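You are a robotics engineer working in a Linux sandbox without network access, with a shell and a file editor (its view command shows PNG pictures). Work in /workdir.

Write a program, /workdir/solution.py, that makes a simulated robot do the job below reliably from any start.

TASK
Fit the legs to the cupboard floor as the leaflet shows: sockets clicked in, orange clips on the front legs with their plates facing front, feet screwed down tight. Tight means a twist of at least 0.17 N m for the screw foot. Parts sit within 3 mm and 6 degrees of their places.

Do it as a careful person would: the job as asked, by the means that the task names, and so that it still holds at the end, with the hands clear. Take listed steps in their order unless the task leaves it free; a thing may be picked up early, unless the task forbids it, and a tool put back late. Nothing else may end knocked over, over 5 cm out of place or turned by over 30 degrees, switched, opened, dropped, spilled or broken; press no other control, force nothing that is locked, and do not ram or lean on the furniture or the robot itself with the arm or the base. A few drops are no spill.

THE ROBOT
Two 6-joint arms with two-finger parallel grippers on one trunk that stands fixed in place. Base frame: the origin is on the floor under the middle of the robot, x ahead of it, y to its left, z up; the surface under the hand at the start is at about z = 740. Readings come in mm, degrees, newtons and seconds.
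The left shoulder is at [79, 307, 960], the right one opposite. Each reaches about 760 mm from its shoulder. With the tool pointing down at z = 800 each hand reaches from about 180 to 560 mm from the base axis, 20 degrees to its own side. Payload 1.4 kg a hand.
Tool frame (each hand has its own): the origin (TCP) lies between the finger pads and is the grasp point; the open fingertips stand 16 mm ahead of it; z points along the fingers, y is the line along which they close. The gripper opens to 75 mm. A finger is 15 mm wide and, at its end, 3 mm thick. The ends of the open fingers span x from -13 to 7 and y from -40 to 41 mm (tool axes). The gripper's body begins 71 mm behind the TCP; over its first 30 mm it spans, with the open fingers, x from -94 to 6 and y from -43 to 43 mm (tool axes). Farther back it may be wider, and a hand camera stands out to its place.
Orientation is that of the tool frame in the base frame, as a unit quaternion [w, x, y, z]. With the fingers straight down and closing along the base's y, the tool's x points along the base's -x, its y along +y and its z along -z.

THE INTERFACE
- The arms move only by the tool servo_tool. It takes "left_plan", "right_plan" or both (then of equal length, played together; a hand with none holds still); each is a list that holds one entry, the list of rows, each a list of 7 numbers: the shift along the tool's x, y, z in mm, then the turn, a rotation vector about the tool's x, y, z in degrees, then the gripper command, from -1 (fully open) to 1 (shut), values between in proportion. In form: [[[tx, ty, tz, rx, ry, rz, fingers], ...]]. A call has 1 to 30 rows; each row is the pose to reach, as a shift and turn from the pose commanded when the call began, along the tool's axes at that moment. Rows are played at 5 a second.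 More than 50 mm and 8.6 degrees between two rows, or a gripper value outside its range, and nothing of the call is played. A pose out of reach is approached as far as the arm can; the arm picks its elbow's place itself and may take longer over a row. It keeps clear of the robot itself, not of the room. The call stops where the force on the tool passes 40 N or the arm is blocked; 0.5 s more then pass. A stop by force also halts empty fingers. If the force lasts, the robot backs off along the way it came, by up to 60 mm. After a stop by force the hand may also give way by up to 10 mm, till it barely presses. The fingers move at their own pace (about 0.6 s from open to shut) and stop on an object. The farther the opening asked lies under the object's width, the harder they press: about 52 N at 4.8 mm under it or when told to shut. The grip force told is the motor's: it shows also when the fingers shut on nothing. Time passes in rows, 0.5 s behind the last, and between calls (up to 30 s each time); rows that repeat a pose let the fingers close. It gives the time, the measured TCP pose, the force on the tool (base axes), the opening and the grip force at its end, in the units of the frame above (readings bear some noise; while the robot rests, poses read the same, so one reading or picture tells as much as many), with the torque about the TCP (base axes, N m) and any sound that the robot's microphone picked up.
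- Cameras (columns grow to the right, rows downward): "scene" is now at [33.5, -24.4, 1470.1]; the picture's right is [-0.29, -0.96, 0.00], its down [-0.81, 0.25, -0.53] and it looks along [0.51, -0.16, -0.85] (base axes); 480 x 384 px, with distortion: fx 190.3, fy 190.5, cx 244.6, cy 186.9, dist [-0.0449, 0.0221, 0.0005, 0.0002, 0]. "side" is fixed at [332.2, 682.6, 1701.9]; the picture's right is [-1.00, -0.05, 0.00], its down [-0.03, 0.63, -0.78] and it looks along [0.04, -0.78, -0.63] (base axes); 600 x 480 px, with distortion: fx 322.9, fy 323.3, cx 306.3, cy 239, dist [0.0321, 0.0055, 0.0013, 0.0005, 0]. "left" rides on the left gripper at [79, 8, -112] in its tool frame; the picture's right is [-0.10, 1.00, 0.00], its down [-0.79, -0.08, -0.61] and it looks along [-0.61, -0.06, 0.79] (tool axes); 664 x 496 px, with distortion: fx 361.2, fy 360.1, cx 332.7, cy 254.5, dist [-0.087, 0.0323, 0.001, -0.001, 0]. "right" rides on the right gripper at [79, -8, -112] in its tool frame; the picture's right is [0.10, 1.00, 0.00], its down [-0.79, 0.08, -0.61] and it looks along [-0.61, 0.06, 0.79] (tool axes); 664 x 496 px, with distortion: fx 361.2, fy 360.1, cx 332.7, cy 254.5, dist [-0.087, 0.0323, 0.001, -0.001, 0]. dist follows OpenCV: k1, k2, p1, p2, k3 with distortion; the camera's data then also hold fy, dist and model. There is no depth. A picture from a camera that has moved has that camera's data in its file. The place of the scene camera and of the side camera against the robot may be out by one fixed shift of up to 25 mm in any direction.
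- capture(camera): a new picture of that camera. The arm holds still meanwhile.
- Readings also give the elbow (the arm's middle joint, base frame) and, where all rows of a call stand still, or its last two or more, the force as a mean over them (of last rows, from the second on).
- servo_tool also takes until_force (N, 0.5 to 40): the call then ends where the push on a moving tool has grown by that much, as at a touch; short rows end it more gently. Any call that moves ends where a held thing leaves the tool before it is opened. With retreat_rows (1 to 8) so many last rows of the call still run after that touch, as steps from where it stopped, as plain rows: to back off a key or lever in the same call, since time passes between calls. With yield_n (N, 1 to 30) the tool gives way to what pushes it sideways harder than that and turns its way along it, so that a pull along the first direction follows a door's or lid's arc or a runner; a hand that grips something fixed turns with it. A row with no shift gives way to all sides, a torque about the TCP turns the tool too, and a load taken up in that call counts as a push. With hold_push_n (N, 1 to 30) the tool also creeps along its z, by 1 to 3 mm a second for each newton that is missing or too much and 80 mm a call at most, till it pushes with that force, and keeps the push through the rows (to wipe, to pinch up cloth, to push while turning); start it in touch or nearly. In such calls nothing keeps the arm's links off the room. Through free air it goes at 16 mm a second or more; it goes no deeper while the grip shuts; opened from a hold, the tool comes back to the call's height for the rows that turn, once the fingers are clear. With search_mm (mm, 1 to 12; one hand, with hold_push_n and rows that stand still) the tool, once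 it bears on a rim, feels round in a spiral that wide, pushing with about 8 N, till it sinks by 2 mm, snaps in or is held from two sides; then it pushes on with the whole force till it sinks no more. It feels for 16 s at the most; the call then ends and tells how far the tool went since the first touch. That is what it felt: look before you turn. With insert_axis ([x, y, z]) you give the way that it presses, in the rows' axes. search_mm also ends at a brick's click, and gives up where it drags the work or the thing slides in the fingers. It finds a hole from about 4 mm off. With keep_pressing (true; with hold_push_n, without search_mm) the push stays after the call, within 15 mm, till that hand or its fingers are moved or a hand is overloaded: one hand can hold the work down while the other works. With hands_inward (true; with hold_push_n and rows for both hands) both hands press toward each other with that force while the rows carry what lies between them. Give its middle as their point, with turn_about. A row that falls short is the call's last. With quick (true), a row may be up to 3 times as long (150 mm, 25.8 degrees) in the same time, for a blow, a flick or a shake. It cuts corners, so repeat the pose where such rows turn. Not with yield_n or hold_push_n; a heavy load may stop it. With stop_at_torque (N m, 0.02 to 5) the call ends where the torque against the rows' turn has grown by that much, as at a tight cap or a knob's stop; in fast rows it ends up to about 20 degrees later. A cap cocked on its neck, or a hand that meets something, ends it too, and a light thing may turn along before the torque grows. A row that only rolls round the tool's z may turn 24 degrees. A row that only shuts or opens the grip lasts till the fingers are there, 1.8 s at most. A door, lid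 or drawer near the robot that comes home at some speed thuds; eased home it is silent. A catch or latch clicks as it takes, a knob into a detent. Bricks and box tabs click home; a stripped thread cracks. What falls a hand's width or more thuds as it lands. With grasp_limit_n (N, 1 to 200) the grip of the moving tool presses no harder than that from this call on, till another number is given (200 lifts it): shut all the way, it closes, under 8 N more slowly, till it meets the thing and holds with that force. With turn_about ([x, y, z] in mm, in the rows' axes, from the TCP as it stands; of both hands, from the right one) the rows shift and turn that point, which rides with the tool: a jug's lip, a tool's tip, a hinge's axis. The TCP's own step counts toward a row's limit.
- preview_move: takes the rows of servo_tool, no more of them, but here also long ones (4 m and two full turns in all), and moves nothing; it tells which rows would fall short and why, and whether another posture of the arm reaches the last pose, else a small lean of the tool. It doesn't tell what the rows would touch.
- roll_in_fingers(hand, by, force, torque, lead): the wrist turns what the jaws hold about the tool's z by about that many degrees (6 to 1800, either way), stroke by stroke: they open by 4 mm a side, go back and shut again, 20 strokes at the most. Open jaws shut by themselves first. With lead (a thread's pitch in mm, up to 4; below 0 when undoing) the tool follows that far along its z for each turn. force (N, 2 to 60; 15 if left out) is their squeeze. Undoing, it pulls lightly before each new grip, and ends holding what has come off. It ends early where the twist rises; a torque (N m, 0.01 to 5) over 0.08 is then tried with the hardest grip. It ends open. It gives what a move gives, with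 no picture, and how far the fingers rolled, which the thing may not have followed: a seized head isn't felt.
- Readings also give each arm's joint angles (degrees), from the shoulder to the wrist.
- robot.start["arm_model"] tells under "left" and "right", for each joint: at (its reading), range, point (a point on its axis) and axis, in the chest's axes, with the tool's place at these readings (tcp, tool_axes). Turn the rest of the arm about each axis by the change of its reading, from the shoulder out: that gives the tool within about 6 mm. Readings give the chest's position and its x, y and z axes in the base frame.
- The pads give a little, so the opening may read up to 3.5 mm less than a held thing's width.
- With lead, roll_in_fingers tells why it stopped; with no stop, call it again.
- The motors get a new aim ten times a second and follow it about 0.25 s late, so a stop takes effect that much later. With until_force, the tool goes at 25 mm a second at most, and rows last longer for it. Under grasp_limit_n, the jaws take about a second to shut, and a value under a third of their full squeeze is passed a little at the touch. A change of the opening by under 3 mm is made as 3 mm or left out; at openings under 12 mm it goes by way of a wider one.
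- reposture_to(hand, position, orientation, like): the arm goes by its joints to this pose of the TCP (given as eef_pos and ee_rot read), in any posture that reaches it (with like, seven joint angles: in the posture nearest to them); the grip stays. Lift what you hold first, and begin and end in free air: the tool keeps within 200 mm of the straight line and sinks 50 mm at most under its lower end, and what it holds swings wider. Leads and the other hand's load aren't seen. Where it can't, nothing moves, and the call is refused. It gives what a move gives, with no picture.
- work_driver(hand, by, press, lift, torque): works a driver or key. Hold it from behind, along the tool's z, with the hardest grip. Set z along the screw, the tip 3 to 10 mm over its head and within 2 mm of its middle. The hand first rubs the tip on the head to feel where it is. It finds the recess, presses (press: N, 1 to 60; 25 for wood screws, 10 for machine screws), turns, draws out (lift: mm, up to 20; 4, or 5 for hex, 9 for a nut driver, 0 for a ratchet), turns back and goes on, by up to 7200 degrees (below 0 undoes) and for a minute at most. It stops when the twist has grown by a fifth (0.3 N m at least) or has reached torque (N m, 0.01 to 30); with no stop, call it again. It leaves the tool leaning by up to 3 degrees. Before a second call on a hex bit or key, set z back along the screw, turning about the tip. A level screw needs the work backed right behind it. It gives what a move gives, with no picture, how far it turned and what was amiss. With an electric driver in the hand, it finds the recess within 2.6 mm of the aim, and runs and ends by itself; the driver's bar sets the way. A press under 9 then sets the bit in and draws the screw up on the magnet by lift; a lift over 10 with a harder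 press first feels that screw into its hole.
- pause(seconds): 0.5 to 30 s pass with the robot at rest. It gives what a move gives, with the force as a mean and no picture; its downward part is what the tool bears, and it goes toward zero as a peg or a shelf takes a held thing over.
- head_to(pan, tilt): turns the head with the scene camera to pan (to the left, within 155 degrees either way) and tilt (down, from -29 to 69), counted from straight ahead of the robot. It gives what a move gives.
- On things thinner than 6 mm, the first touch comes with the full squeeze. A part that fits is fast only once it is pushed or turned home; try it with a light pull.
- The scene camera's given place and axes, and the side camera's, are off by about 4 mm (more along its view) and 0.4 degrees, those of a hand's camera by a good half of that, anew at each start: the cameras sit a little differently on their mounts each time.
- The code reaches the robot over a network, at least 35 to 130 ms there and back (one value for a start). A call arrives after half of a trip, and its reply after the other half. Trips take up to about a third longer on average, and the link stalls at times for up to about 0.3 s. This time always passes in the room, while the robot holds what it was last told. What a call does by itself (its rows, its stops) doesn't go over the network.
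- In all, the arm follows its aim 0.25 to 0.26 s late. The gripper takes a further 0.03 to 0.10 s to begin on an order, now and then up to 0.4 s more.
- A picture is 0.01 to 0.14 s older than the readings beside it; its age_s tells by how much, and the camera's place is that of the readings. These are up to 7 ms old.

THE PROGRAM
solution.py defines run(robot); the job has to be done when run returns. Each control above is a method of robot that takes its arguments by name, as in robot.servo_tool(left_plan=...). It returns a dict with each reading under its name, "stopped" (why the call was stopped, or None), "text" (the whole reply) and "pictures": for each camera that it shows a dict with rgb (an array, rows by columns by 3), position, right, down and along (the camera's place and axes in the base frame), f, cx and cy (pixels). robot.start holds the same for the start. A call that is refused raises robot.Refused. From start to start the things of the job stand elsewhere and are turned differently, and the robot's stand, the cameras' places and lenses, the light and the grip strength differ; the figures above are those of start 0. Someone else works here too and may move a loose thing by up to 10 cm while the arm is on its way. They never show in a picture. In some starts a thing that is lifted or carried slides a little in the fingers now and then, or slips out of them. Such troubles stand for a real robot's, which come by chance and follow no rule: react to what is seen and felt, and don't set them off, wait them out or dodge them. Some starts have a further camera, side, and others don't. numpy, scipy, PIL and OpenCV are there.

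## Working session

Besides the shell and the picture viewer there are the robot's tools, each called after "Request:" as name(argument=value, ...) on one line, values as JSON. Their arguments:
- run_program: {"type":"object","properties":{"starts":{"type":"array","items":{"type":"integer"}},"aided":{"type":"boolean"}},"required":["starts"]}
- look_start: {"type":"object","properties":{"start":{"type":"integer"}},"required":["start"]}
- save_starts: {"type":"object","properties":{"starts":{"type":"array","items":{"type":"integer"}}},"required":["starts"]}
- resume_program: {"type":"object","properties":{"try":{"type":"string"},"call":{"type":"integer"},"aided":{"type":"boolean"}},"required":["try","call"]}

Start 0 reads:
clock: 0.0
left_eef_pos: [297.1, 402.9, 985.5]
left_ee_rot: [0.0, -0.002, 1.0, 0.004]
left_contact_force: [0.3, 0.5, -0.2]
left_ft_torque: [0.03, -0.01, -0.01]
left_gripper_width: 74.9
left_grasp_force: 0.0
left_joint angles: [-19.9, 5.8, 0.0, 97.3, 76.8, 90.4, -19.7]
left_elbow: [104.1, 315.9, 1223.2]
right_eef_pos: [322.7, -296.5, 1022.9]
right_ee_rot: [0.0, -0.001, 1.0, 0.002]
right_contact_force: [-1.0, -0.3, -0.5]
right_ft_torque: [-0.04, 0.02, -0.04]
right_gripper_width: 74.9
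right_grasp_force: 0.0
right_joint angles: [0.6, 8.3, 0.0, 85.9, 85.8, 89.8, 0.5]
right_elbow: [118.0, -298.8, 1221.1]
chest position: [-0.2, -0.1, 960.0]
chest axes: [[1.0, -0.0002, 0.0], [0.0002, 1.0, 0.0], [0.0, 0.0, 1.0]]
head pan, tilt: [-17.1, 57.7]
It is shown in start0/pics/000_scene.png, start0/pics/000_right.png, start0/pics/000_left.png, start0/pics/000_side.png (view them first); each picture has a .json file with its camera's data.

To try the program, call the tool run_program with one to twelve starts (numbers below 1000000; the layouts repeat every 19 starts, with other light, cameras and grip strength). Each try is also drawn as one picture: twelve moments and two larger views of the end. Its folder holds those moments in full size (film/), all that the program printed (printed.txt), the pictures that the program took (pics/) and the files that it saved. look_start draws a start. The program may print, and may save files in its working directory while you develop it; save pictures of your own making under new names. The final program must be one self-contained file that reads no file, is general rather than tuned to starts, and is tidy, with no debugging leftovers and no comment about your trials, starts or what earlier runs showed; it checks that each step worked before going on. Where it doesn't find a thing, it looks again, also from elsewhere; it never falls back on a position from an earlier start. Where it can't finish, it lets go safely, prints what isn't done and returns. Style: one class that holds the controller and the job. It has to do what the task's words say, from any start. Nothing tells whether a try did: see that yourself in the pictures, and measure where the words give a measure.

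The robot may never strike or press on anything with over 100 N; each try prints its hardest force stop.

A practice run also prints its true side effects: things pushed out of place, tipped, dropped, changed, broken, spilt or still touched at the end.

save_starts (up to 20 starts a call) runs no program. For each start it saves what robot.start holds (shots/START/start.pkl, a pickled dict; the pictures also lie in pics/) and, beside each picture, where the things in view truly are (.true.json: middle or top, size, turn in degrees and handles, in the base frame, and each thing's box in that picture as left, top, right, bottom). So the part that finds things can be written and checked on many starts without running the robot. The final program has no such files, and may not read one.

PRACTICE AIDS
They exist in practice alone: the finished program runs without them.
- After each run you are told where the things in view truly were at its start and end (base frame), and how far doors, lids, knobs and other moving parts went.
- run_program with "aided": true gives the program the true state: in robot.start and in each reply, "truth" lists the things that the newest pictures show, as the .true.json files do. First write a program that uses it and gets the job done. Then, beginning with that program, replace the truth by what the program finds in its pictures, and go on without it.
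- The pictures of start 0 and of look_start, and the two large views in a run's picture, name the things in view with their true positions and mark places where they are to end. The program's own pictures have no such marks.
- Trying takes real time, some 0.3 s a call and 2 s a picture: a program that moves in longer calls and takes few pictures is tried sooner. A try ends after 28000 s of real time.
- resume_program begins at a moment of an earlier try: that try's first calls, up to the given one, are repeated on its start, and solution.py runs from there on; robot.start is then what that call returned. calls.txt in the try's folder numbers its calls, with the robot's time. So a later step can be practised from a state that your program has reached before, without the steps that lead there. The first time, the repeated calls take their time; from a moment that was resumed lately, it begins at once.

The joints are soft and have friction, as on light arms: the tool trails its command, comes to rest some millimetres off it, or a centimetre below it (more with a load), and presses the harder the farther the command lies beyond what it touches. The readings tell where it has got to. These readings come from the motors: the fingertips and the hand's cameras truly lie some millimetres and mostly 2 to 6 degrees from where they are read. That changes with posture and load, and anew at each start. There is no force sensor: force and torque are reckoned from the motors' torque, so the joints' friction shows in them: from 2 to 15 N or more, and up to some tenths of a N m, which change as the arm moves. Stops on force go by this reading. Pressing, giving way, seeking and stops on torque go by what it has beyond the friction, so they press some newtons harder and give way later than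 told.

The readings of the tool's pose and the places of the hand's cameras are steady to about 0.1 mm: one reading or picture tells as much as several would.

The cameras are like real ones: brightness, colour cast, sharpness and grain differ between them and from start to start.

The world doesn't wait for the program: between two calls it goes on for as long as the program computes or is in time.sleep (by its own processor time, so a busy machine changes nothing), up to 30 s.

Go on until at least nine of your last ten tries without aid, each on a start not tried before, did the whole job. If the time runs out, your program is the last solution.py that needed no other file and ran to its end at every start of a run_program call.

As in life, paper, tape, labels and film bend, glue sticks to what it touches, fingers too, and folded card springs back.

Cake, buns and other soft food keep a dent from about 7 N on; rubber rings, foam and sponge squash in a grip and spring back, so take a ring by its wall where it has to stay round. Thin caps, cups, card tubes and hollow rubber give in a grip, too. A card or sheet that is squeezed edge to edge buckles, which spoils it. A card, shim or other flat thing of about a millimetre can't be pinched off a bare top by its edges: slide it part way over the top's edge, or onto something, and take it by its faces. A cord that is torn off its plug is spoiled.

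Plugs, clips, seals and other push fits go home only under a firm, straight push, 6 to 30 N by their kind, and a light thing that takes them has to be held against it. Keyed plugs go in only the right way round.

```bash
cd /workdir; ls -laR . | head -50; for f in start0/pics/*.json; do echo $f; cat $f; echo; done; nproc; python3 -V
```

```text
.:
total 16
drwxr-xr-x  4 agent agent 4096 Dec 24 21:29 .
drwxr-xr-x 22 root  root  4096 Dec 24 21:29 ..
drwxr-xr-x  2 agent agent 4096 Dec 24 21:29 pics
drwxr-xr-x  3 agent agent 4096 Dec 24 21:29 start0

./pics:
total 8
drwxr-xr-x 2 agent agent 4096 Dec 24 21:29 .
drwxr-xr-x 4 agent agent 4096 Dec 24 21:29 ..

./start0:
total 12
drwxr-xr-x 3 agent agent 4096 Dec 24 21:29 .
drwxr-xr-x 4 agent agent 4096 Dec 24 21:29 ..
drwxr-xr-x 2 agent agent 4096 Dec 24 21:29 pics

./start0/pics:
total 1524
drwxr-xr-x 2 agent agent   4096 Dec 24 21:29 .
drwxr-xr-x 3 agent agent   4096 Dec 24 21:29 ..
-rw-r--r-- 1 agent agent    272 Jan  1  1970 000_left.json
-rw-r--r-- 1 agent agent 462528 Jan  1  1970 000_left.png
-rw-r--r-- 1 agent agent    271 Jan  1  1970 000_right.json
-rw-r--r-- 1 agent agent 341401 Jan  1  1970 000_right.png
-rw-r--r-- 1 agent agent    274 Jan  1  1970 000_scene.json
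-rw-r--r-- 1 agent agent 271502 Jan  1  1970 000_scene.png
-rw-r--r-- 1 agent agent    271 Jan  1  1970 000_side.json
-rw-r--r-- 1 agent agent 451969 Jan  1  1970 000_side.png
start0/pics/000_left.json
{"position": [216.7, 409.7, 1098.1], "right": [0.0938, 0.9956, 0.0068], "down": [0.7875, -0.0785, 0.6113], "along": [0.6091, -0.052, -0.7913], "f": 361.2, "cx": 332.7, "cy": 254.5, "fy": 360.1, "dist": [-0.087, 0.0323, 0.001, -0.001, 0], "model": "radial", "age_s": 0.039}
start0/pics/000_right.json
{"position": [243.5, -304.8, 1134.5], "right": [-0.099, 0.9951, 0.002], "down": [0.7872, 0.0771, 0.6118], "along": [0.6086, 0.0622, -0.7911], "f": 361.2, "cx": 332.7, "cy": 254.5, "fy": 360.1, "dist": [-0.087, 0.0323, 0.001, -0.001, 0], "model": "radial", "age_s": 0.049}
start0/pics/000_scene.json
{"position": [33.5, -24.4, 1470.1], "right": [-0.2943, -0.9557, 0.0], "down": [-0.8082, 0.2489, -0.5338], "along": [0.5101, -0.1571, -0.8456], "f": 190.3, "cx": 244.6, "cy": 186.9, "fy": 190.5, "dist": [-0.0449, 0.0221, 0.0005, 0.0002, 0], "model": "radial", "age_s": 0.039}
start0/pics/000_side.json
{"position": [332.2, 682.6, 1701.9], "right": [-0.999, -0.0453, 0.0], "down": [-0.0284, 0.6264, -0.779], "along": [0.0353, -0.7782, -0.627], "f": 322.9, "cx": 306.3, "cy": 239.0, "fy": 323.3, "dist": [0.0321, 0.0055, 0.0013, 0.0005, 0], "model": "radial", "age_s": 0.044}
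2
Python 3.13.15
```

View /workdir/start0/pics/000_scene.png

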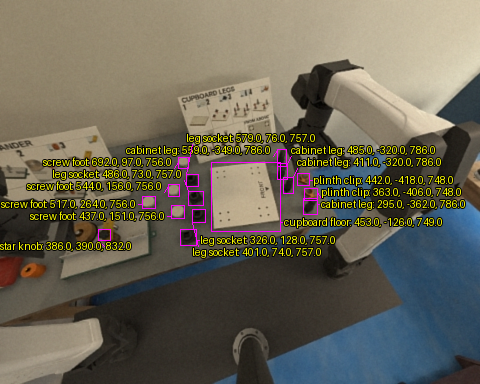

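View /workdir/start0/pics/000_right.png

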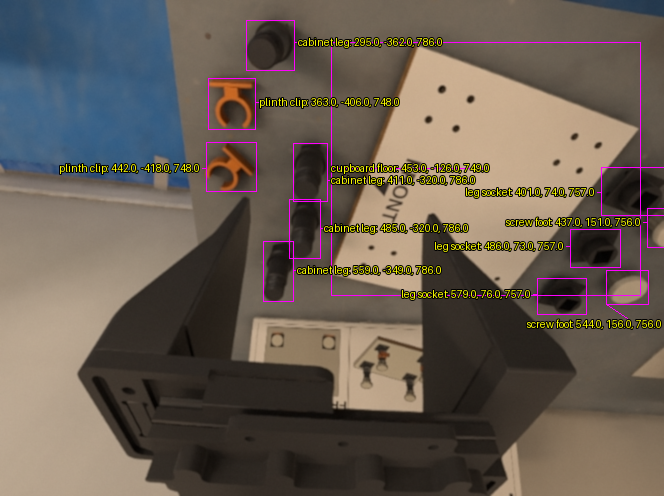

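View /workdir/start0/pics/000_left.png

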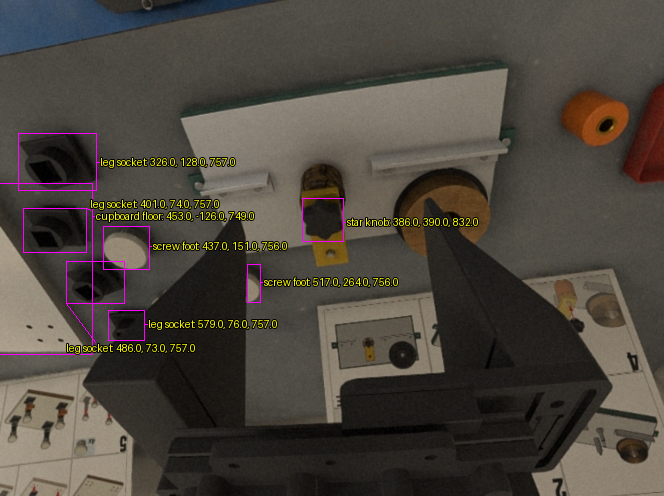

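View /workdir/start0/pics/000_side.png

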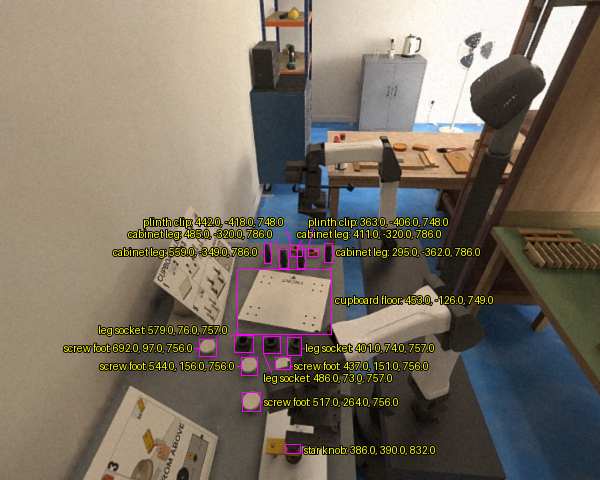

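Request:
save_starts(starts=[0,1,2,3,4,5,6,7,8,9,10,11,12,13,14,15,16,17,18])

```text
shots/0: start.pkl, pics/000_scene.true.json, pics/000_right.true.json, pics/000_left.true.json, pics/000_side.true.json
shots/1: start.pkl, pics/000_scene.true.json, pics/000_right.true.json, pics/000_left.true.json, pics/000_side.true.json
shots/2: start.pkl, pics/000_scene.true.json, pics/000_right.true.json, pics/000_left.true.json, pics/000_side.true.json
shots/3: start.pkl, pics/000_scene.true.json, pics/000_right.true.json, pics/000_left.true.json, pics/000_side.true.json
shots/4: start.pkl, pics/000_scene.true.json, pics/000_right.true.json, pics/000_left.true.json, pics/000_side.true.json
shots/5: start.pkl, pics/000_scene.true.json, pics/000_right.true.json, pics/000_left.true.json
shots/6: start.pkl, pics/000_scene.true.json, pics/000_right.true.json, pics/000_left.true.json, pics/000_side.true.json
shots/7: start.pkl, pics/000_scene.true.json, pics/000_right.true.json, pics/000_left.true.json, pics/000_side.true.json
shots/8: start.pkl, pics/000_scene.true.json, pics/000_right.true.json, pics/000_left.true.json, pics/000_side.true.json
shots/9: start.pkl, pics/000_scene.true.json, pics/000_right.true.json, pics/000_left.true.json, pics/000_side.true.json
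shots/10: start.pkl, pics/000_scene.true.json, pics/000_right.true.json, pics/000_left.true.json, pics/000_side.true.json
shots/11: start.pkl, pics/000_scene.true.json, pics/000_right.true.json, pics/000_left.true.json, pics/000_side.true.json
shots/12: start.pkl, pics/000_scene.true.json, pics/000_right.true.json, pics/000_left.true.json, pics/000_side.true.json
shots/13: start.pkl, pics/000_scene.true.json, pics/000_right.true.json, pics/000_left.true.json, pics/000_side.true.json
shots/14: start.pkl, pics/000_scene.true.json, pics/000_right.true.json, pics/000_left.true.json, pics/000_side.true.json
shots/15: start.pkl, pics/000_scene.true.json, pics/000_right.true.json, pics/000_left.true.json
shots/16: start.pkl, pics/000_scene.true.json, pics/000_right.true.json, pics/000_left.true.json, pics/000_side.true.json
shots/17: start.pkl, pics/000_scene.true.json, pics/000_right.true.json, pics/000_left.true.json, pics/000_side.true.json
shots/18: start.pkl, pics/000_scene.true.json, pics/000_right.true.json, pics/000_left.true.json, pics/000_side.true.json
```

```bash
cd /workdir; ls shots/0 shots/0/pics; cat shots/0/pics/000_scene.true.json; python3 -c "
import pickle
d=pickle.load(open('shots/0/start.pkl','rb'))
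for k,v in d.items():
    if k=='pictures':
        for c,p in v.items(): print(c,{a:(b if a!='rgb' else b.shape) for a,b in p.items()})
    else: print(k,repr(v))
"; pip list 2>/dev/null
```

```text
shots/0:
pics
start.pkl

shots/0/pics:
000_left.json
000_left.png
000_left.true.json
000_right.json
000_right.png
000_right.true.json
000_scene.json
000_scene.png
000_scene.true.json
000_side.json
000_side.png
000_side.true.json
{"time_s": 0.0, "things": [{"name": "cupboard floor", "centre": [453.0, -126.0, 749.0], "size": [300.0, 259.0, 18.0], "yaw": -9.0, "tilt": 0, "foot_top_z": [740.0, 758.0], "box": [211, 162, 280, 231]}, {"name": "cabinet leg", "centre": [295.0, -362.0, 786.0], "size": [35.0, 35.0, 92.0], "yaw": -77.0, "tilt": 0, "foot_top_z": [740.0, 832.0], "box": [303, 198, 317, 214]}, {"name": "cabinet leg", "centre": [411.0, -320.0, 786.0], "size": [35.0, 35.0, 92.0], "yaw": -78.0, "tilt": 0, "foot_top_z": [740.0, 832.0], "box": [283, 177, 293, 193]}, {"name": "cabinet leg", "centre": [485.0, -320.0, 786.0], "size": [35.0, 35.0, 92.0], "yaw": -76.0, "tilt": 0, "foot_top_z": [740.0, 832.0], "box": [277, 163, 287, 179]}, {"name": "cabinet leg", "centre": [559.0, -349.0, 786.0], "size": [35.0, 35.0, 92.0], "yaw": -68.0, "tilt": 0, "foot_top_z": [740.0, 832.0], "box": [277, 149, 286, 166]}, {"name": "plinth clip", "centre": [363.0, -406.0, 748.0], "size": [44.0, 46.0, 16.0], "yaw": -86.0, "tilt": 0, "foot_top_z": [740.0, 756.0], "box": [304, 188, 317, 200]}, {"name": "plinth clip", "centre": [442.0, -418.0, 748.0], "size": [44.0, 46.0, 16.0], "yaw": -133.0, "tilt": 0, "foot_top_z": [740.0, 756.0], "box": [297, 173, 309, 185]}, {"name": "leg socket", "centre": [326.0, 128.0, 757.0], "size": [52.0, 52.0, 35.0], "yaw": -91.0, "tilt": 0, "foot_top_z": [740.0, 775.0], "box":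 [180, 229, 196, 245]}, {"name": "screw foot", "centre": [544.0, 156.0, 756.0], "size": [50.0, 50.0, 32.0], "yaw": 21.0, "tilt": 0, "foot_top_z": [740.0, 772.0], "box": [168, 184, 179, 196]}, {"name": "leg socket", "centre": [401.0, 74.0, 757.0], "size": [52.0, 52.0, 35.0], "yaw": -102.0, "tilt": 0, "foot_top_z": [740.0, 775.0], "box": [192, 209, 205, 222]}, {"name": "screw foot", "centre": [437.0, 151.0, 756.0], "size": [50.0, 50.0, 32.0], "yaw": 74.0, "tilt": 0, "foot_top_z": [740.0, 772.0], "box": [171, 205, 184, 218]}, {"name": "leg socket", "centre": [486.0, 73.0, 757.0], "size": [52.0, 52.0, 35.0], "yaw": -76.0, "tilt": 0, "foot_top_z": [740.0, 775.0], "box": [188, 191, 203, 205]}, {"name": "screw foot", "centre": [692.0, 97.0, 756.0], "size": [50.0, 50.0, 32.0], "yaw": 54.0, "tilt": 0, "foot_top_z": [740.0, 772.0], "box": [178, 157, 188, 168]}, {"name": "leg socket", "centre": [579.0, 76.0, 757.0], "size": [52.0, 52.0, 35.0], "yaw": -97.0, "tilt": 0, "foot_top_z": [740.0, 775.0], "box": [186, 174, 198, 186]}, {"name": "screw foot", "centre": [517.0, 264.0, 756.0], "size": [50.0, 50.0, 32.0], "yaw": 35.0, "tilt": 0, "foot_top_z": [740.0, 772.0], "box": [142, 196, 155, 208]}, {"name": "star knob", "centre": [386.0, 390.0, 832.0], "size": [36.0, 31.0, 23.0], "yaw": -90.0, "tilt": 0, "foot_top_z": [821.0, 844.0], "box": [98, 229, 110, 240]}]}stopped None
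text 'clock: 0.0\nleft_eef_pos: [297.1, 402.9, 985.5]\nleft_ee_rot: [0.0, -0.002, 1.0, 0.004]\nleft_contact_force: [0.3, 0.5, -0.2]\nleft_ft_torque: [0.03, -0.01, -0.01]\nleft_gripper_width: 74.9\nleft_grasp_force: 0.0\nleft_joint angles: [-19.9, 5.8, 0.0, 97.3, 76.8, 90.4, -19.7]\nleft_elbow: [104.1, 315.9, 1223.2]\nright_eef_pos: [322.7, -296.5, 1022.9]\nright_ee_rot: [0.0, -0.001, 1.0, 0.002]\nright_contact_force: [-1.0, -0.3, -0.5]\nright_ft_torque: [-0.04, 0.02, -0.04]\nright_gripper_width: 74.9\nright_grasp_force: 0.0\nright_joint angles: [0.6, 8.3, 0.0, 85.9, 85.8, 89.8, 0.5]\nright_elbow: [118.0, -298.8, 1221.1]\nchest position: [-0.2, -0.1, 960.0]\nchest axes: [[1.0, -0.0002, 0.0], [0.0002, 1.0, 0.0], [0.0, 0.0, 1.0]]\nhead pan, tilt: [-17.1, 57.7]'
clock 0.0
left_eef_pos [297.1, 402.9, 985.5]
left_ee_rot [0.0, -0.002, 1.0, 0.004]
left_contact_force [0.3, 0.5, -0.2]
left_ft_torque [0.03, -0.01, -0.01]
left_gripper_width 74.9
left_grasp_force 0.0
left_joint angles [-19.9, 5.8, 0.0, 97.3, 76.8, 90.4, -19.7]
left_elbow [104.1, 315.9, 1223.2]
right_eef_pos [322.7, -296.5, 1022.9]
right_ee_rot [0.0, -0.001, 1.0, 0.002]
right_contact_force [-1.0, -0.3, -0.5]
right_ft_torque [-0.04, 0.02, -0.04]
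right_gripper_width 74.9
right_grasp_force 0.0
right_joint angles [0.6, 8.3, 0.0, 85.9, 85.8, 89.8, 0.5]
right_elbow [118.0, -298.8, 1221.1]
chest position [-0.2, -0.1, 960.0]
chest axes [[1.0, -0.0002, 0.0], [0.0002, 1.0, 0.0], [0.0, 0.0, 1.0]]
head pan, tilt [-17.1, 57.7]
scene {'position': array([  33.5,  -24.4, 1470.1]), 'right': array([-0.2943, -0.9557,  0.    ]), 'down': array([-0.8082,  0.2489, -0.5338]), 'along': array([ 0.5101, -0.1571, -0.8456]), 'f': 190.3, 'cx': 244.6, 'cy': 186.9, 'fy': 190.5, 'dist': array([-0.0449,  0.0221,  0.0005,  0.0002,  0.    ]), 'model': 'radial', 'age_s': 0.039, 'rgb': (384, 480, 3)}
right {'position': array([ 243.5, -304.8, 1134.5]), 'right': array([-0.099 ,  0.9951,  0.002 ]), 'down': array([0.7872, 0.0771, 0.6118]), 'along': array([ 0.6086,  0.0622, -0.7911]), 'f': 361.2, 'cx': 332.7, 'cy': 254.5, 'fy': 360.1, 'dist': array([-0.087 ,  0.0323,  0.001 , -0.001 ,  0.    ]), 'model': 'radial', 'age_s': 0.049, 'rgb': (496, 664, 3)}
left {'position': array([ 216.7,  409.7, 1098.1]), 'right': array([0.0938, 0.9956, 0.0068]), 'down': array([ 0.7875, -0.0785,  0.6113]), 'along': array([ 0.6091, -0.052 , -0.7913]), 'f': 361.2, 'cx': 332.7, 'cy': 254.5, 'fy': 360.1, 'dist': array([-0.087 ,  0.0323,  0.001 , -0.001 ,  0.    ]), 'model': 'radial', 'age_s': 0.039, 'rgb': (496, 664, 3)}
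side {'position': array([ 332.2,  682.6, 1701.9]), 'right': array([-0.999 , -0.0453,  0.    ]), 'down': array([-0.0284,  0.6264, -0.779 ]), 'along': array([ 0.0353, -0.7782, -0.627 ]), 'f': 322.9, 'cx': 306.3, 'cy': 239.0, 'fy': 323.3, 'dist': array([0.0321, 0.0055, 0.0013, 0.0005, 0.    ]), 'model': 'radial', 'age_s': 0.044, 'rgb': (480, 600, 3)}
arm_model {'left': {'at': [-19.89, 5.79, 0.0, 97.26, 76.82, 90.42, -19.66], 'range': [[-148.0, 173.0], [-88.0, 118.0], [0.0, 0.0], [2.0, 175.0], [-88.0, 88.0], [2.0, 178.0], [-118.0, 118.0]], 'point': [[60.0, 300.0, -40.9], [78.8, 306.8, 0.0], [78.8, 306.8, 0.0], [103.9, 315.8, 262.7], [341.0, 401.7, 265.8], [378.3, 415.2, 191.9], [341.2, 402.0, 156.5]], 'axis': [[0.0, 0.0, -1.0], [-0.3402, 0.9403, 0.0], [0.0, 0.0, 0.0], [-0.3402, 0.9403, 0.0], [-0.3402, 0.9403, 0.0], [0.9403, 0.3402, 0.0023], [0.0004, -0.0077, 1.0]], 'slides': [False, False, False, False, False, False, False], 'tcp': [297.1, 402.8, 25.5], 'tool_axes': [[-1.0, -0.0041, 0.0003], [-0.0041, 1.0, 0.0077], [-0.0004, 0.0077, -1.0]]}, 'right': {'at': [0.6, 8.34, 0.0, 85.85, 85.83, 89.83, 0.48], 'range': [[-148.0, 173.0], [-88.0, 118.0], [0.0, 0.0], [2.0, 175.0], [-88.0, 88.0], [2.0, 178.0], [-118.0, 118.0]], 'point': [[60.0, -300.0, -40.9], [80.0, -299.8, 0.0], [80.0, -299.8, 0.0], [118.3, -299.4, 261.2], [367.0, -296.7, 303.1], [406.5, -296.3, 229.1], [367.0, -296.7, 193.8]], 'axis': [[0.0, 0.0, 1.0], [-0.0105, 0.9999, 0.0], [0.0, 0.0, 0.0], [-0.0105, 0.9999, 0.0], [-0.0105, 0.9999, 0.0], [-0.9999, -0.0105, 0.0004], [-0.0005, 0.0029, -1.0]], 'slides': [False, False, False, False, False, False, False], 'tcp': [322.9, -296.4, 62.8], 'tool_axes': [[-1.0, -0.0023, 0.0005], [-0.0023, 1.0, 0.0029], [-0.0005, 0.0029, -1.0]]}}
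```

```bash
cd /workdir; mkdir -p tmp; python3 -c "
from PIL import Image
import numpy as np
ims=[Image.open(f'shots/{i}/pics/000_scene.png').crop((80,60,400,300)).resize((480,360)) for i in range(19)]
for k in range(2):
    W=Image.new('RGB',(480*4,360*3))
    for i,im in enumerate(ims[k*12:k*12+12]): W.paste(im,((i%4)*480,(i//4)*360))
    W.save(f'tmp/m{k}.png')
"
python3 - <<E
import json,pickle
for i in range(19):
    t={}
    for c in ['scene','right','left','side']:
        try: j=json.load(open(f'/workdir/shots/{i}/pics/000_{c}.true.json'))
        except: continue
        for th in j['things']: t[(th['name'],tuple(th['centre']))]=th
    d=pickle.load(open(f'/workdir/shots/{i}/start.pkl','rb'))
    print('==',i,d['left_eef_pos'],d['right_eef_pos'],d['chest position'],d['head pan, tilt'])
    names=sorted(set(k[0] for k in t))
    for n in names:
        l=[v for k,v in t.items() if k[0]==n]
        print('  ',n,l[0]['size'],' '.join(f"({v['centre'][0]:.0f},{v['centre'][1]:.0f},{v['centre'][2]:.0f};{v['yaw']:.0f})" for v in l))
E
```

```text
== 0 [297.1, 402.9, 985.5] [322.7, -296.5, 1022.9] [-0.2, -0.1, 960.0] [-17.1, 57.7]
   cabinet leg [35.0, 35.0, 92.0] (295,-362,786;-77) (411,-320,786;-78) (485,-320,786;-76) (559,-349,786;-68)
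   cupboard floor [300.0, 259.0, 18.0] (453,-126,749;-9)
   leg socket [52.0, 52.0, 35.0] (326,128,757;-91) (401,74,757;-102) (486,73,757;-76) (579,76,757;-97)
   plinth clip [44.0, 46.0, 16.0] (363,-406,748;-86) (442,-418,748;-133)
   screw foot [50.0, 50.0, 32.0] (544,156,756;21) (437,151,756;74) (692,97,756;54) (517,264,756;35)
   star knob [36.0, 31.0, 23.0] (386,390,832;-90)Traceback (most recent call last):
  File "<stdin>", line 9, in <module>
KeyError: 'head pan, tilt'
```

View /workdir/tmp/m0.png

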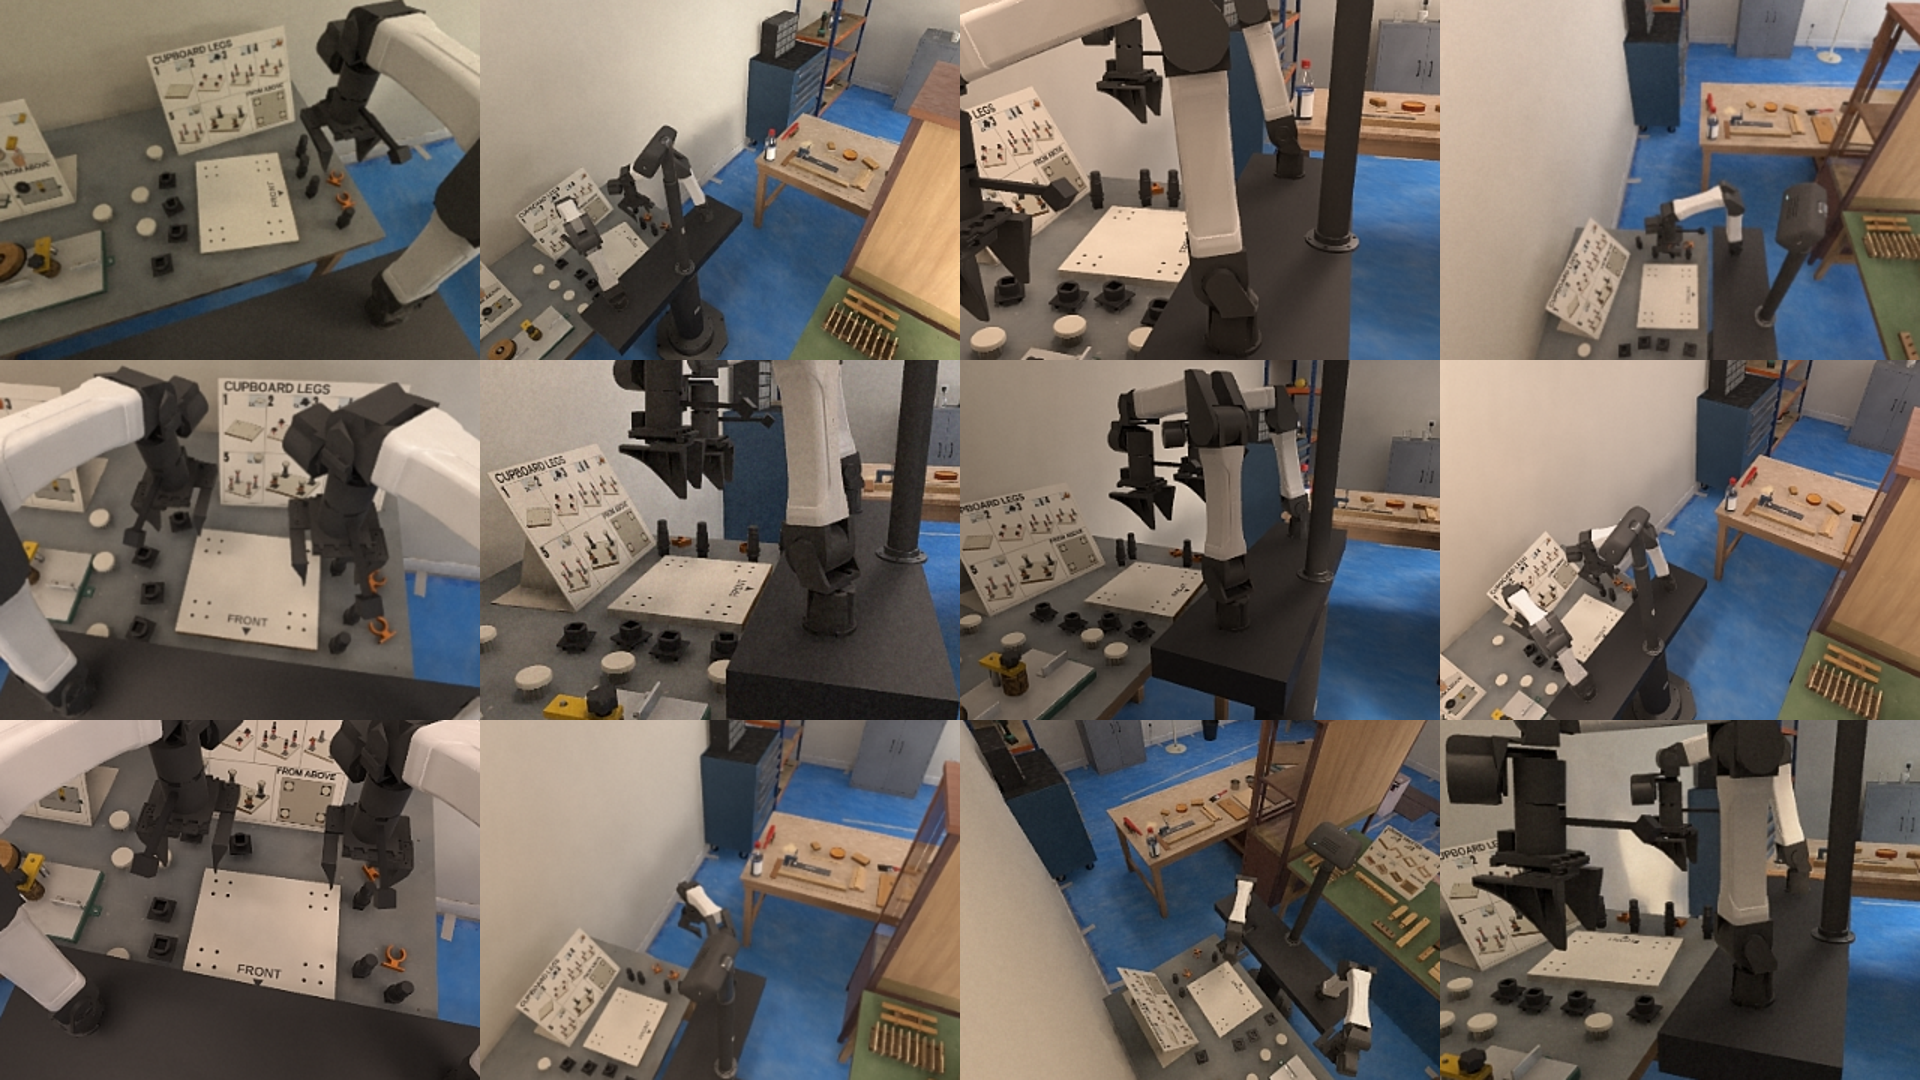

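View /workdir/tmp/m1.png

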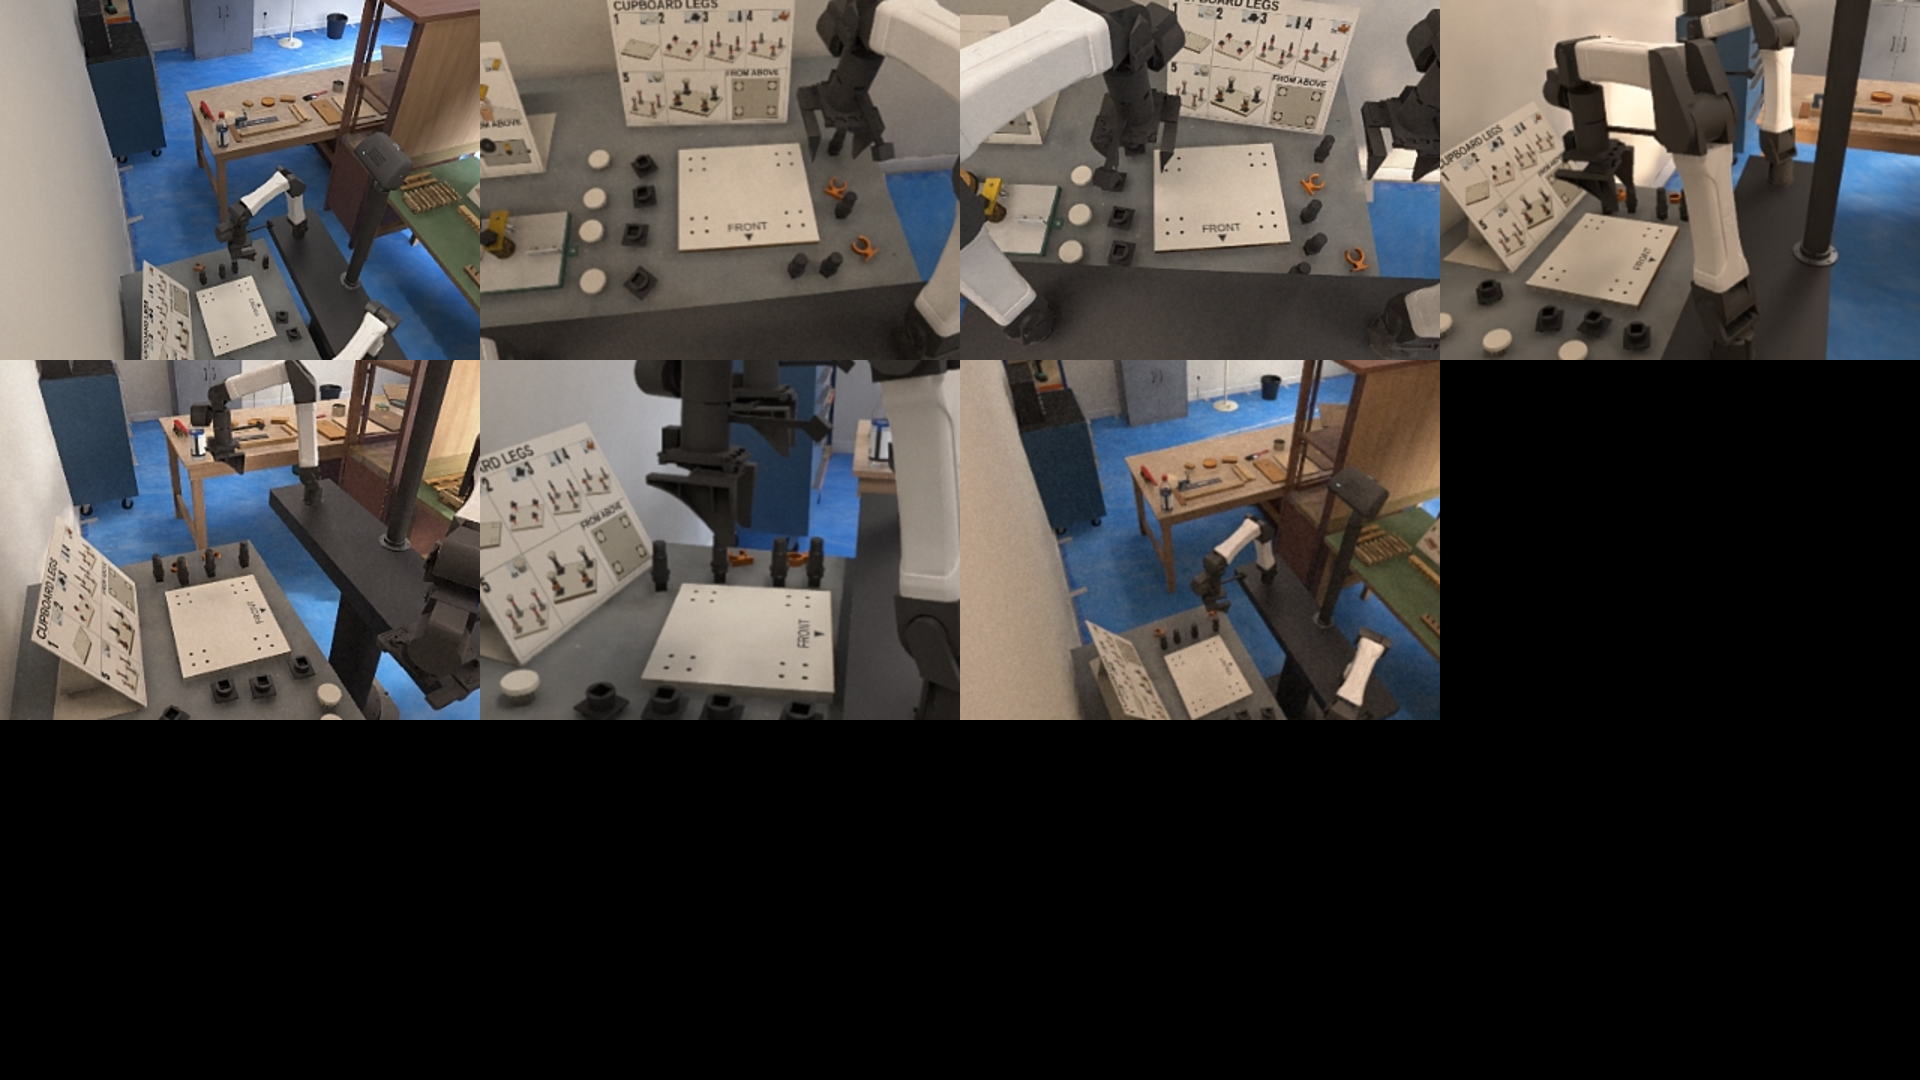

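```bash
cd /workdir; python3 - <<E
import json,pickle
import numpy as np
for i in range(19):
    t={}
    for c in ['scene','right','left','side']:
        try: j=json.load(open(f'/workdir/shots/{i}/pics/000_{c}.true.json'))
        except: continue
        for th in j['things']: t[(th['name'],tuple(th['centre']))]=th
    d=pickle.load(open(f'/workdir/shots/{i}/start.pkl','rb'))
    print('==',i,d['left_eef_pos'],d['right_eef_pos'],d['chest position'],d.get('head pan, tilt'), {c:(p['rgb'].shape[:2],p['f']) for c,p in d['pictures'].items() if c!='left'}, d['pictures']['scene']['position'])
    names=sorted(set(k[0] for k in t))
    for n in names:
        l=[v for k,v in t.items() if k[0]==n]
        if n=='star knob': continue
        print('  ',n,l[0]['size'] if n=='cupboard floor' else '',' '.join(f"({v['centre'][0]:.0f},{v['centre'][1]:.0f},{v['centre'][2]:.0f};{v['yaw']:.0f})" for v in l))
E
```

```text
== 0 [297.1, 402.9, 985.5] [322.7, -296.5, 1022.9] [-0.2, -0.1, 960.0] [-17.1, 57.7] {'scene': ((384, 480), 190.3), 'right': ((496, 664), 361.2), 'side': ((480, 600), 322.9)} [  33.5  -24.4 1470.1]
   cabinet leg  (295,-362,786;-77) (411,-320,786;-78) (485,-320,786;-76) (559,-349,786;-68)
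   cupboard floor [300.0, 259.0, 18.0] (453,-126,749;-9)
   leg socket  (326,128,757;-91) (401,74,757;-102) (486,73,757;-76) (579,76,757;-97)
   plinth clip  (363,-406,748;-86) (442,-418,748;-133)
   screw foot  (544,156,756;21) (437,151,756;74) (692,97,756;54) (517,264,756;35)
== 1 [331.6, 216.2, 960.1] [267.6, -56.7, 960.0] [0.1, -0.0, 959.9] None {'scene': ((384, 480), 217.3), 'right': ((496, 664), 361.2), 'side': ((480, 600), 317.3)} [-691.3  571.4 2158.3]
   cabinet leg  (193,-142,786;-55) (278,-112,786;-102) (362,-107,786;-84) (486,-165,786;-70)
   cupboard floor [300.0, 259.0, 18.0] (356,87,749;-13)
   cupboard legs leaflet  (693,113,873;-85)
   leg socket  (224,316,757;-90) (308,291,757;-97) (397,288,757;-90) (528,309,757;-89)
   plinth clip  (278,-182,748;-81) (399,-176,748;-146)
   screw foot  (229,395,756;-164) (442,402,756;-98) (339,394,756;139) (584,397,756;105)
== 2 [296.9, 402.5, 956.5] [354.7, -232.9, 995.0] [-0.1, 0.0, 960.0] None {'scene': ((384, 480), 361.3), 'right': ((496, 664), 361.2), 'side': ((480, 600), 244.9)} [ -53.2  838.7 1270. ]
   cabinet leg  (204,-326,786;-94) (337,-324,786;-78) (405,-312,786;31) (514,-268,786;-52)
   cupboard floor [300.0, 259.0, 18.0] (327,-108,749;-86)
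   leg socket  (214,133,757;-88) (309,101,757;-106) (384,125,757;-91) (494,135,757;-56)
   plinth clip  (241,-412,748;-72) (419,-399,748;-140)
   screw foot  (210,216,756;87) (333,216,756;-79) (606,156,756;102) (436,277,756;55)
== 3 [296.8, 404.6, 957.0] [309.5, -245.2, 959.1] [0.1, 0.0, 960.0] None {'scene': ((384, 480), 217.4), 'right': ((496, 664), 361.2), 'side': ((480, 600), 304.1)} [ 248.5  477.  2172.1]
   cabinet leg  (278,-317,786;-101) (356,-321,786;-92) (439,-315,786;-87) (525,-363,786;-49)
   cupboard floor [300.0, 259.0, 18.0] (356,-118,749;-88)
   leg socket  (252,112,757;-97) (364,97,757;176) (441,94,757;-83) (518,128,757;-80)
   plinth clip  (281,-388,748;-82) (378,-391,748;-147)
   screw foot  (351,196,756;-6) (264,209,756;8) (680,139,756;111) (522,211,756;112)
== 4 [350.5, 179.7, 959.2] [260.2, -85.2, 1011.8] [0.0, -0.1, 960.0] [7.4, 61.2] {'scene': ((384, 480), 225.2), 'right': ((496, 664), 361.2), 'side': ((480, 600), 406.2)} [  31.2    9.9 1465.1]
   cabinet leg  (227,-155,786;-74) (292,-184,786;-89) (407,-154,786;-75) (480,-190,786;-9)
   cupboard floor [300.0, 259.0, 18.0] (345,35,749;-90)
   leg socket  (208,260,757;-102) (294,257,757;-78) (382,299,757;-101) (491,238,757;24)
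   plinth clip  (279,-252,748;-51) (394,-245,748;-136)
   screw foot  (181,341,756;106) (350,387,756;51) (563,321,756;3) (467,439,756;-134)
== 5 [297.0, 152.3, 1003.0] [312.0, -121.2, 959.1] [0.1, 0.1, 960.1] None {'scene': ((384, 480), 335.3), 'right': ((496, 664), 361.2)} [  28.2  885.5 1163. ]
   cabinet leg  (202,-270,786;-68) (269,-206,786;-83) (396,-211,786;-80) (497,-207,786;-45)
   cupboard floor [300.0, 259.0, 18.0] (345,-15,749;-90)
   cupboard legs leaflet  (639,-70,873;-89)
   leg socket  (221,217,757;-166) (311,233,757;-92) (387,214,757;-110) (473,245,757;-79)
   plinth clip  (299,-294,748;-80) (489,-302,748;-122)
   screw foot  (201,301,756;140) (458,382,756;-25) (360,317,756;136) (621,296,756;-51)
== 6 [283.6, 177.3, 1011.0] [260.6, -83.2, 1010.4] [-0.1, -0.1, 959.6] None {'scene': ((384, 480), 274.3), 'right': ((496, 664), 361.2), 'side': ((480, 600), 646.0)} [-164.3  948.3 1258.4]
   cabinet leg  (310,-208,786;-87) (395,-179,786;-87) (601,-97,786;-49) (602,-163,786;-41)
   cupboard floor [300.0, 259.0, 18.0] (406,30,749;-85)
   leg socket  (303,255,757;-109) (390,254,757;139) (471,291,757;-96) (575,281,757;-104)
   plinth clip  (381,-245,748;-74) (481,-261,748;-122)
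   screw foot  (295,359,756;161) (380,332,756;-93) (526,420,756;19) (687,404,756;127)
== 7 [318.9, 232.4, 1000.4] [258.1, -88.7, 994.5] [0.0, 0.0, 960.0] None {'scene': ((384, 480), 235.5), 'right': ((496, 664), 361.2), 'side': ((480, 600), 356.2)} [-541.5  537.  2241.3]
   cabinet leg  (217,-215,786;-82) (318,-158,786;-110) (380,-154,786;-69) (460,-200,786;-58)
   cupboard floor [300.0, 259.0, 18.0] (327,40,749;-87)
   leg socket  (203,259,757;-117) (305,254,757;-76) (392,279,757;-95) (470,264,757;-108)
   plinth clip  (302,-254,748;-90) (373,-258,748;-109)
   screw foot  (463,431,756;132) (249,349,756;-175) (366,379,756;-53) (630,310,756;-39)
== 8 [290.8, 162.8, 1002.1] [322.4, -87.9, 959.3] [-0.0, -0.0, 960.0] [11.3, 65.0] {'scene': ((384, 480), 244.5), 'right': ((496, 664), 361.2), 'side': ((480, 600), 349.5)} [  24.3   14.  1460.2]
   cabinet leg  (215,-224,786;-80) (253,-159,786;-80) (404,-149,786;-89) (588,-132,786;-13)
   cupboard floor [300.0, 259.0, 18.0] (300,40,749;-87)
   leg socket  (226,238,757;-90) (307,264,757;-92) (502,133,757;-74) (514,250,757;-87)
   plinth clip  (296,-229,748;-99) (496,-182,748;-145)
   screw foot  (178,315,756;-78) (426,300,756;-4) (409,383,756;-47) (508,426,756;-64)
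== 9 [279.0, 441.0, 958.0] [242.0, -483.9, 1005.8] [0.1, -0.0, 959.8] None {'scene': ((384, 480), 249.1), 'right': ((496, 664), 361.2), 'side': ((480, 600), 246.6)} [-219.3  453.3 2298.5]
   cabinet leg  (282,-288,786;-97) (345,-269,786;-60) (482,-268,786;-90) (539,-267,786;-108)
   cupboard floor [300.0, 259.0, 18.0] (440,-52,749;-88)
   leg socket  (305,166,757;-91) (403,145,757;-86) (489,168,757;-95) (580,188,757;-98)
   plinth clip  (361,-357,748;-86) (453,-364,748;-129)
   screw foot  (315,232,756;-90) (426,245,756;-110) (339,303,756;98) (666,223,756;-17)
== 10 [238.5, 486.3, 1023.9] [266.7, -60.0, 959.1] [0.1, 0.1, 960.0] None {'scene': ((384, 480), 194.9), 'right': ((496, 664), 361.2), 'side': ((480, 600), 253.5)} [ 784.2  380.1 2200.1]
   cabinet leg  (270,-199,786;-103) (337,-175,786;31) (585,-106,786;-74) (574,-187,786;-55)
   cupboard floor [300.0, 259.0, 18.0] (417,19,749;-91)
   leg socket  (293,237,757;-97) (411,247,757;-103) (493,241,757;-112) (663,189,757;-105)
   plinth clip  (397,-264,748;-56) (505,-197,748;-158)
   screw foot  (318,337,756;130) (422,344,756;-107) (535,388,756;-18) (670,330,756;-120)
== 11 [245.0, 479.9, 1024.9] [307.9, -130.2, 960.4] [0.1, -0.0, 959.9] None {'scene': ((384, 480), 314.3), 'right': ((496, 664), 361.2), 'side': ((480, 600), 646.0)} [ -45.4  922.8 1215.4]
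   cabinet leg  (274,-181,786;-76) (379,-175,786;-86) (481,-167,786;-78) (588,-170,786;-84)
   cupboard floor [300.0, 259.0, 18.0] (453,26,749;7)
   leg socket  (277,225,757;-94) (411,246,757;-91) (497,264,757;-83) (574,249,757;-88)
   plinth clip  (388,-246,748;-96) (548,-243,748;-106)
   screw foot  (328,310,756;-150) (605,396,756;-19) (526,377,756;-78) (672,277,756;-58)
== 12 [282.6, 431.0, 958.8] [331.3, -215.6, 958.9] [0.1, 0.0, 959.9] None {'scene': ((384, 480), 265.2), 'right': ((496, 664), 361.2), 'side': ((480, 600), 392.8)} [ 680.8  732.8 2290.6]
   cabinet leg  (237,-252,786;-89) (378,-274,786;-94) (439,-266,786;-91) (530,-264,786;-69)
   cupboard floor [300.0, 259.0, 18.0] (445,-69,749;-90)
   leg socket  (263,10,757;-110) (246,95,757;-91) (422,177,757;172) (534,135,757;-95)
   plinth clip  (277,-327,748;-31) (532,-347,748;-142)
   screw foot  (321,235,756;143) (422,270,756;-13) (641,234,756;-27) (552,208,756;99)
== 13 [279.3, 439.3, 957.4] [377.9, -224.0, 959.1] [0.0, -0.0, 959.9] [-6.0, 59.9] {'scene': ((384, 480), 238.0), 'right': ((496, 664), 361.2), 'side': ((480, 600), 269.6)} [  33.4   -8.3 1466.9]
   cabinet leg  (230,-224,786;-139) (235,-157,786;-72) (356,-287,786;-94) (527,-314,786;-83)
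   cupboard floor [300.0, 259.0, 18.0] (429,-76,749;-92)
   leg socket  (244,159,757;-42) (350,171,757;-100) (443,153,757;-84) (528,154,757;-62)
   plinth clip  (270,-315,748;-56) (422,-294,748;-127)
   screw foot  (252,251,756;-167) (362,263,756;-168) (550,260,756;-58) (442,262,756;62)
== 14 [308.2, 130.7, 983.0] [309.1, -299.5, 982.4] [0.1, -0.1, 960.2] [2.2, 64.3] {'scene': ((384, 480), 221.3), 'right': ((496, 664), 361.2), 'side': ((480, 600), 372.6)} [  26.9    2.7 1461.1]
   cabinet leg  (181,-178,786;-83) (241,-216,786;-69) (315,-214,786;-75) (482,-262,786;-92)
   cupboard floor [300.0, 259.0, 18.0] (367,-9,749;-84)
   leg socket  (215,198,757;-96) (296,211,757;-98) (389,242,757;-94) (491,207,757;-74)
   plinth clip  (223,-317,748;-73) (406,-241,748;-148)
   screw foot  (209,304,756;-163) (295,302,756;-78) (394,318,756;96) (609,253,756;85)
== 15 [304.7, 135.7, 1016.4] [260.4, -463.7, 958.4] [0.2, -0.2, 960.0] None {'scene': ((384, 480), 313.9), 'right': ((496, 664), 361.2)} [ -15.1  811.1 1419.1]
   cabinet leg  (293,-226,786;-106) (356,-213,786;-117) (448,-223,786;-72) (508,-196,786;-94)
   cupboard floor [300.0, 259.0, 18.0] (420,-8,749;-89)
   leg socket  (257,215,757;-69) (349,208,757;-97) (440,223,757;114) (607,189,757;-47)
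   plinth clip  (346,-317,748;-63) (515,-291,748;-119)
   screw foot  (265,321,756;-16) (348,294,756;147) (498,309,756;-77) (635,307,756;165)
== 16 [248.2, 481.4, 994.1] [273.9, -446.9, 959.6] [0.3, -0.1, 960.1] None {'scene': ((384, 480), 263.8), 'right': ((496, 664), 361.2), 'side': ((480, 600), 646.0)} [ 656.3  732.7 1502.2]
   cabinet leg  (346,-190,786;-81) (456,-179,786;-87) (540,-172,786;-75) (605,-210,786;-100)
   cupboard floor [300.0, 259.0, 18.0] (480,24,749;-93)
   leg socket  (354,229,757;-96) (457,245,757;171) (539,227,757;-94) (658,257,757;-50)
   plinth clip  (435,-263,748;-55) (541,-241,748;-111)
   screw foot  (334,321,756;-86) (365,387,756;31) (532,363,756;13) (637,354,756;-131)
== 17 [301.1, 144.9, 991.0] [285.8, -173.4, 1014.0] [-0.0, 0.0, 960.0] None {'scene': ((384, 480), 434.6), 'right': ((496, 664), 361.2), 'side': ((480, 600), 270.2)} [ 176.7  868.9 1258.7]
   cabinet leg  (233,-224,786;-92) (297,-211,786;-76) (406,-207,786;-77) (502,-150,786;-69)
   cupboard floor [300.0, 259.0, 18.0] (319,-8,749;-85)
   leg socket  (215,198,757;-96) (313,203,757;-89) (386,202,757;-89) (468,213,757;-22)
   plinth clip  (273,-319,748;-67) (388,-302,748;-147)
   screw foot  (244,289,756;130) (379,306,756;178) (584,209,756;-117) (593,350,756;-127)
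== 18 [261.4, 462.3, 958.1] [348.7, -184.2, 959.7] [-0.1, 0.0, 960.0] None {'scene': ((384, 480), 269.5), 'right': ((496, 664), 361.2), 'side': ((480, 600), 271.8)} [ 809.6  756.7 2243.3]
   cabinet leg  (359,-214,786;-85) (460,-218,786;-91) (541,-221,786;-78) (603,-216,786;-50)
   cupboard floor [300.0, 259.0, 18.0] (487,-20,749;-88)
   leg socket  (340,224,757;-108) (430,199,757;-91) (506,197,757;-90) (601,184,757;-177)
   plinth clip  (348,-292,748;-40) (601,-296,748;-123)
   screw foot  (359,312,756;20) (448,272,756;-93) (509,345,756;-97) (598,289,756;-67)
```

Request:
look_start(start=13)

```text
clock: 0.0
left_eef_pos: [279.3, 439.3, 957.4]
left_ee_rot: [-0.002, -0.001, 1.0, 0.004]
left_contact_force: [0.4, -0.4, 0.2]
left_ft_torque: [-0.01, 0.01, 0.04]
left_gripper_width: 75.0
left_grasp_force: 0.0
left_joint angles: [-27.6, 5.9, 0.0, 103.6, 70.5, 90.4, -27.6]
left_elbow: [102.0, 322.1, 1222.9]
right_eef_pos: [377.9, -224.0, 959.1]
right_ee_rot: [0.001, -0.001, 1.0, 0.0]
right_contact_force: [0.0, 0.6, 0.0]
right_ft_torque: [0.01, 0.0, 0.04]
right_gripper_width: 75.0
right_grasp_force: 0.1
right_joint angles: [11.9, 21.7, 0.0, 83.4, 74.8, 90.1, 11.7]
right_elbow: [175.0, -276.1, 1205.0]
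chest position: [0.0, -0.0, 959.9]
chest axes: [[1.0, 0.0, 0.0], [0.0, 1.0, 0.0], [0.0, 0.0, 1.0]]
head pan, tilt: [-6.0, 59.9]
pictures: runs/002_start13/pics/000_scene.png, runs/002_start13/pics/000_right.png, runs/002_start13/pics/000_left.png, runs/002_start13/pics/000_side.png
```

```bash
cd /workdir; python3 -c "
from PIL import Image
ims=[Image.open(f'shots/{i}/pics/000_{c}.png') for i,c in [(1,'left'),(1,'right'),(5,'left'),(5,'right'),(8,'left'),(8,'right')]]
W=Image.new('RGB',(664*3,496*2))
for i,im in enumerate(ims): W.paste(im.rotate(180),((i%3)*664,(i//3)*496))
W.save('tmp/a.png')
"
```

```text
(no output)
```

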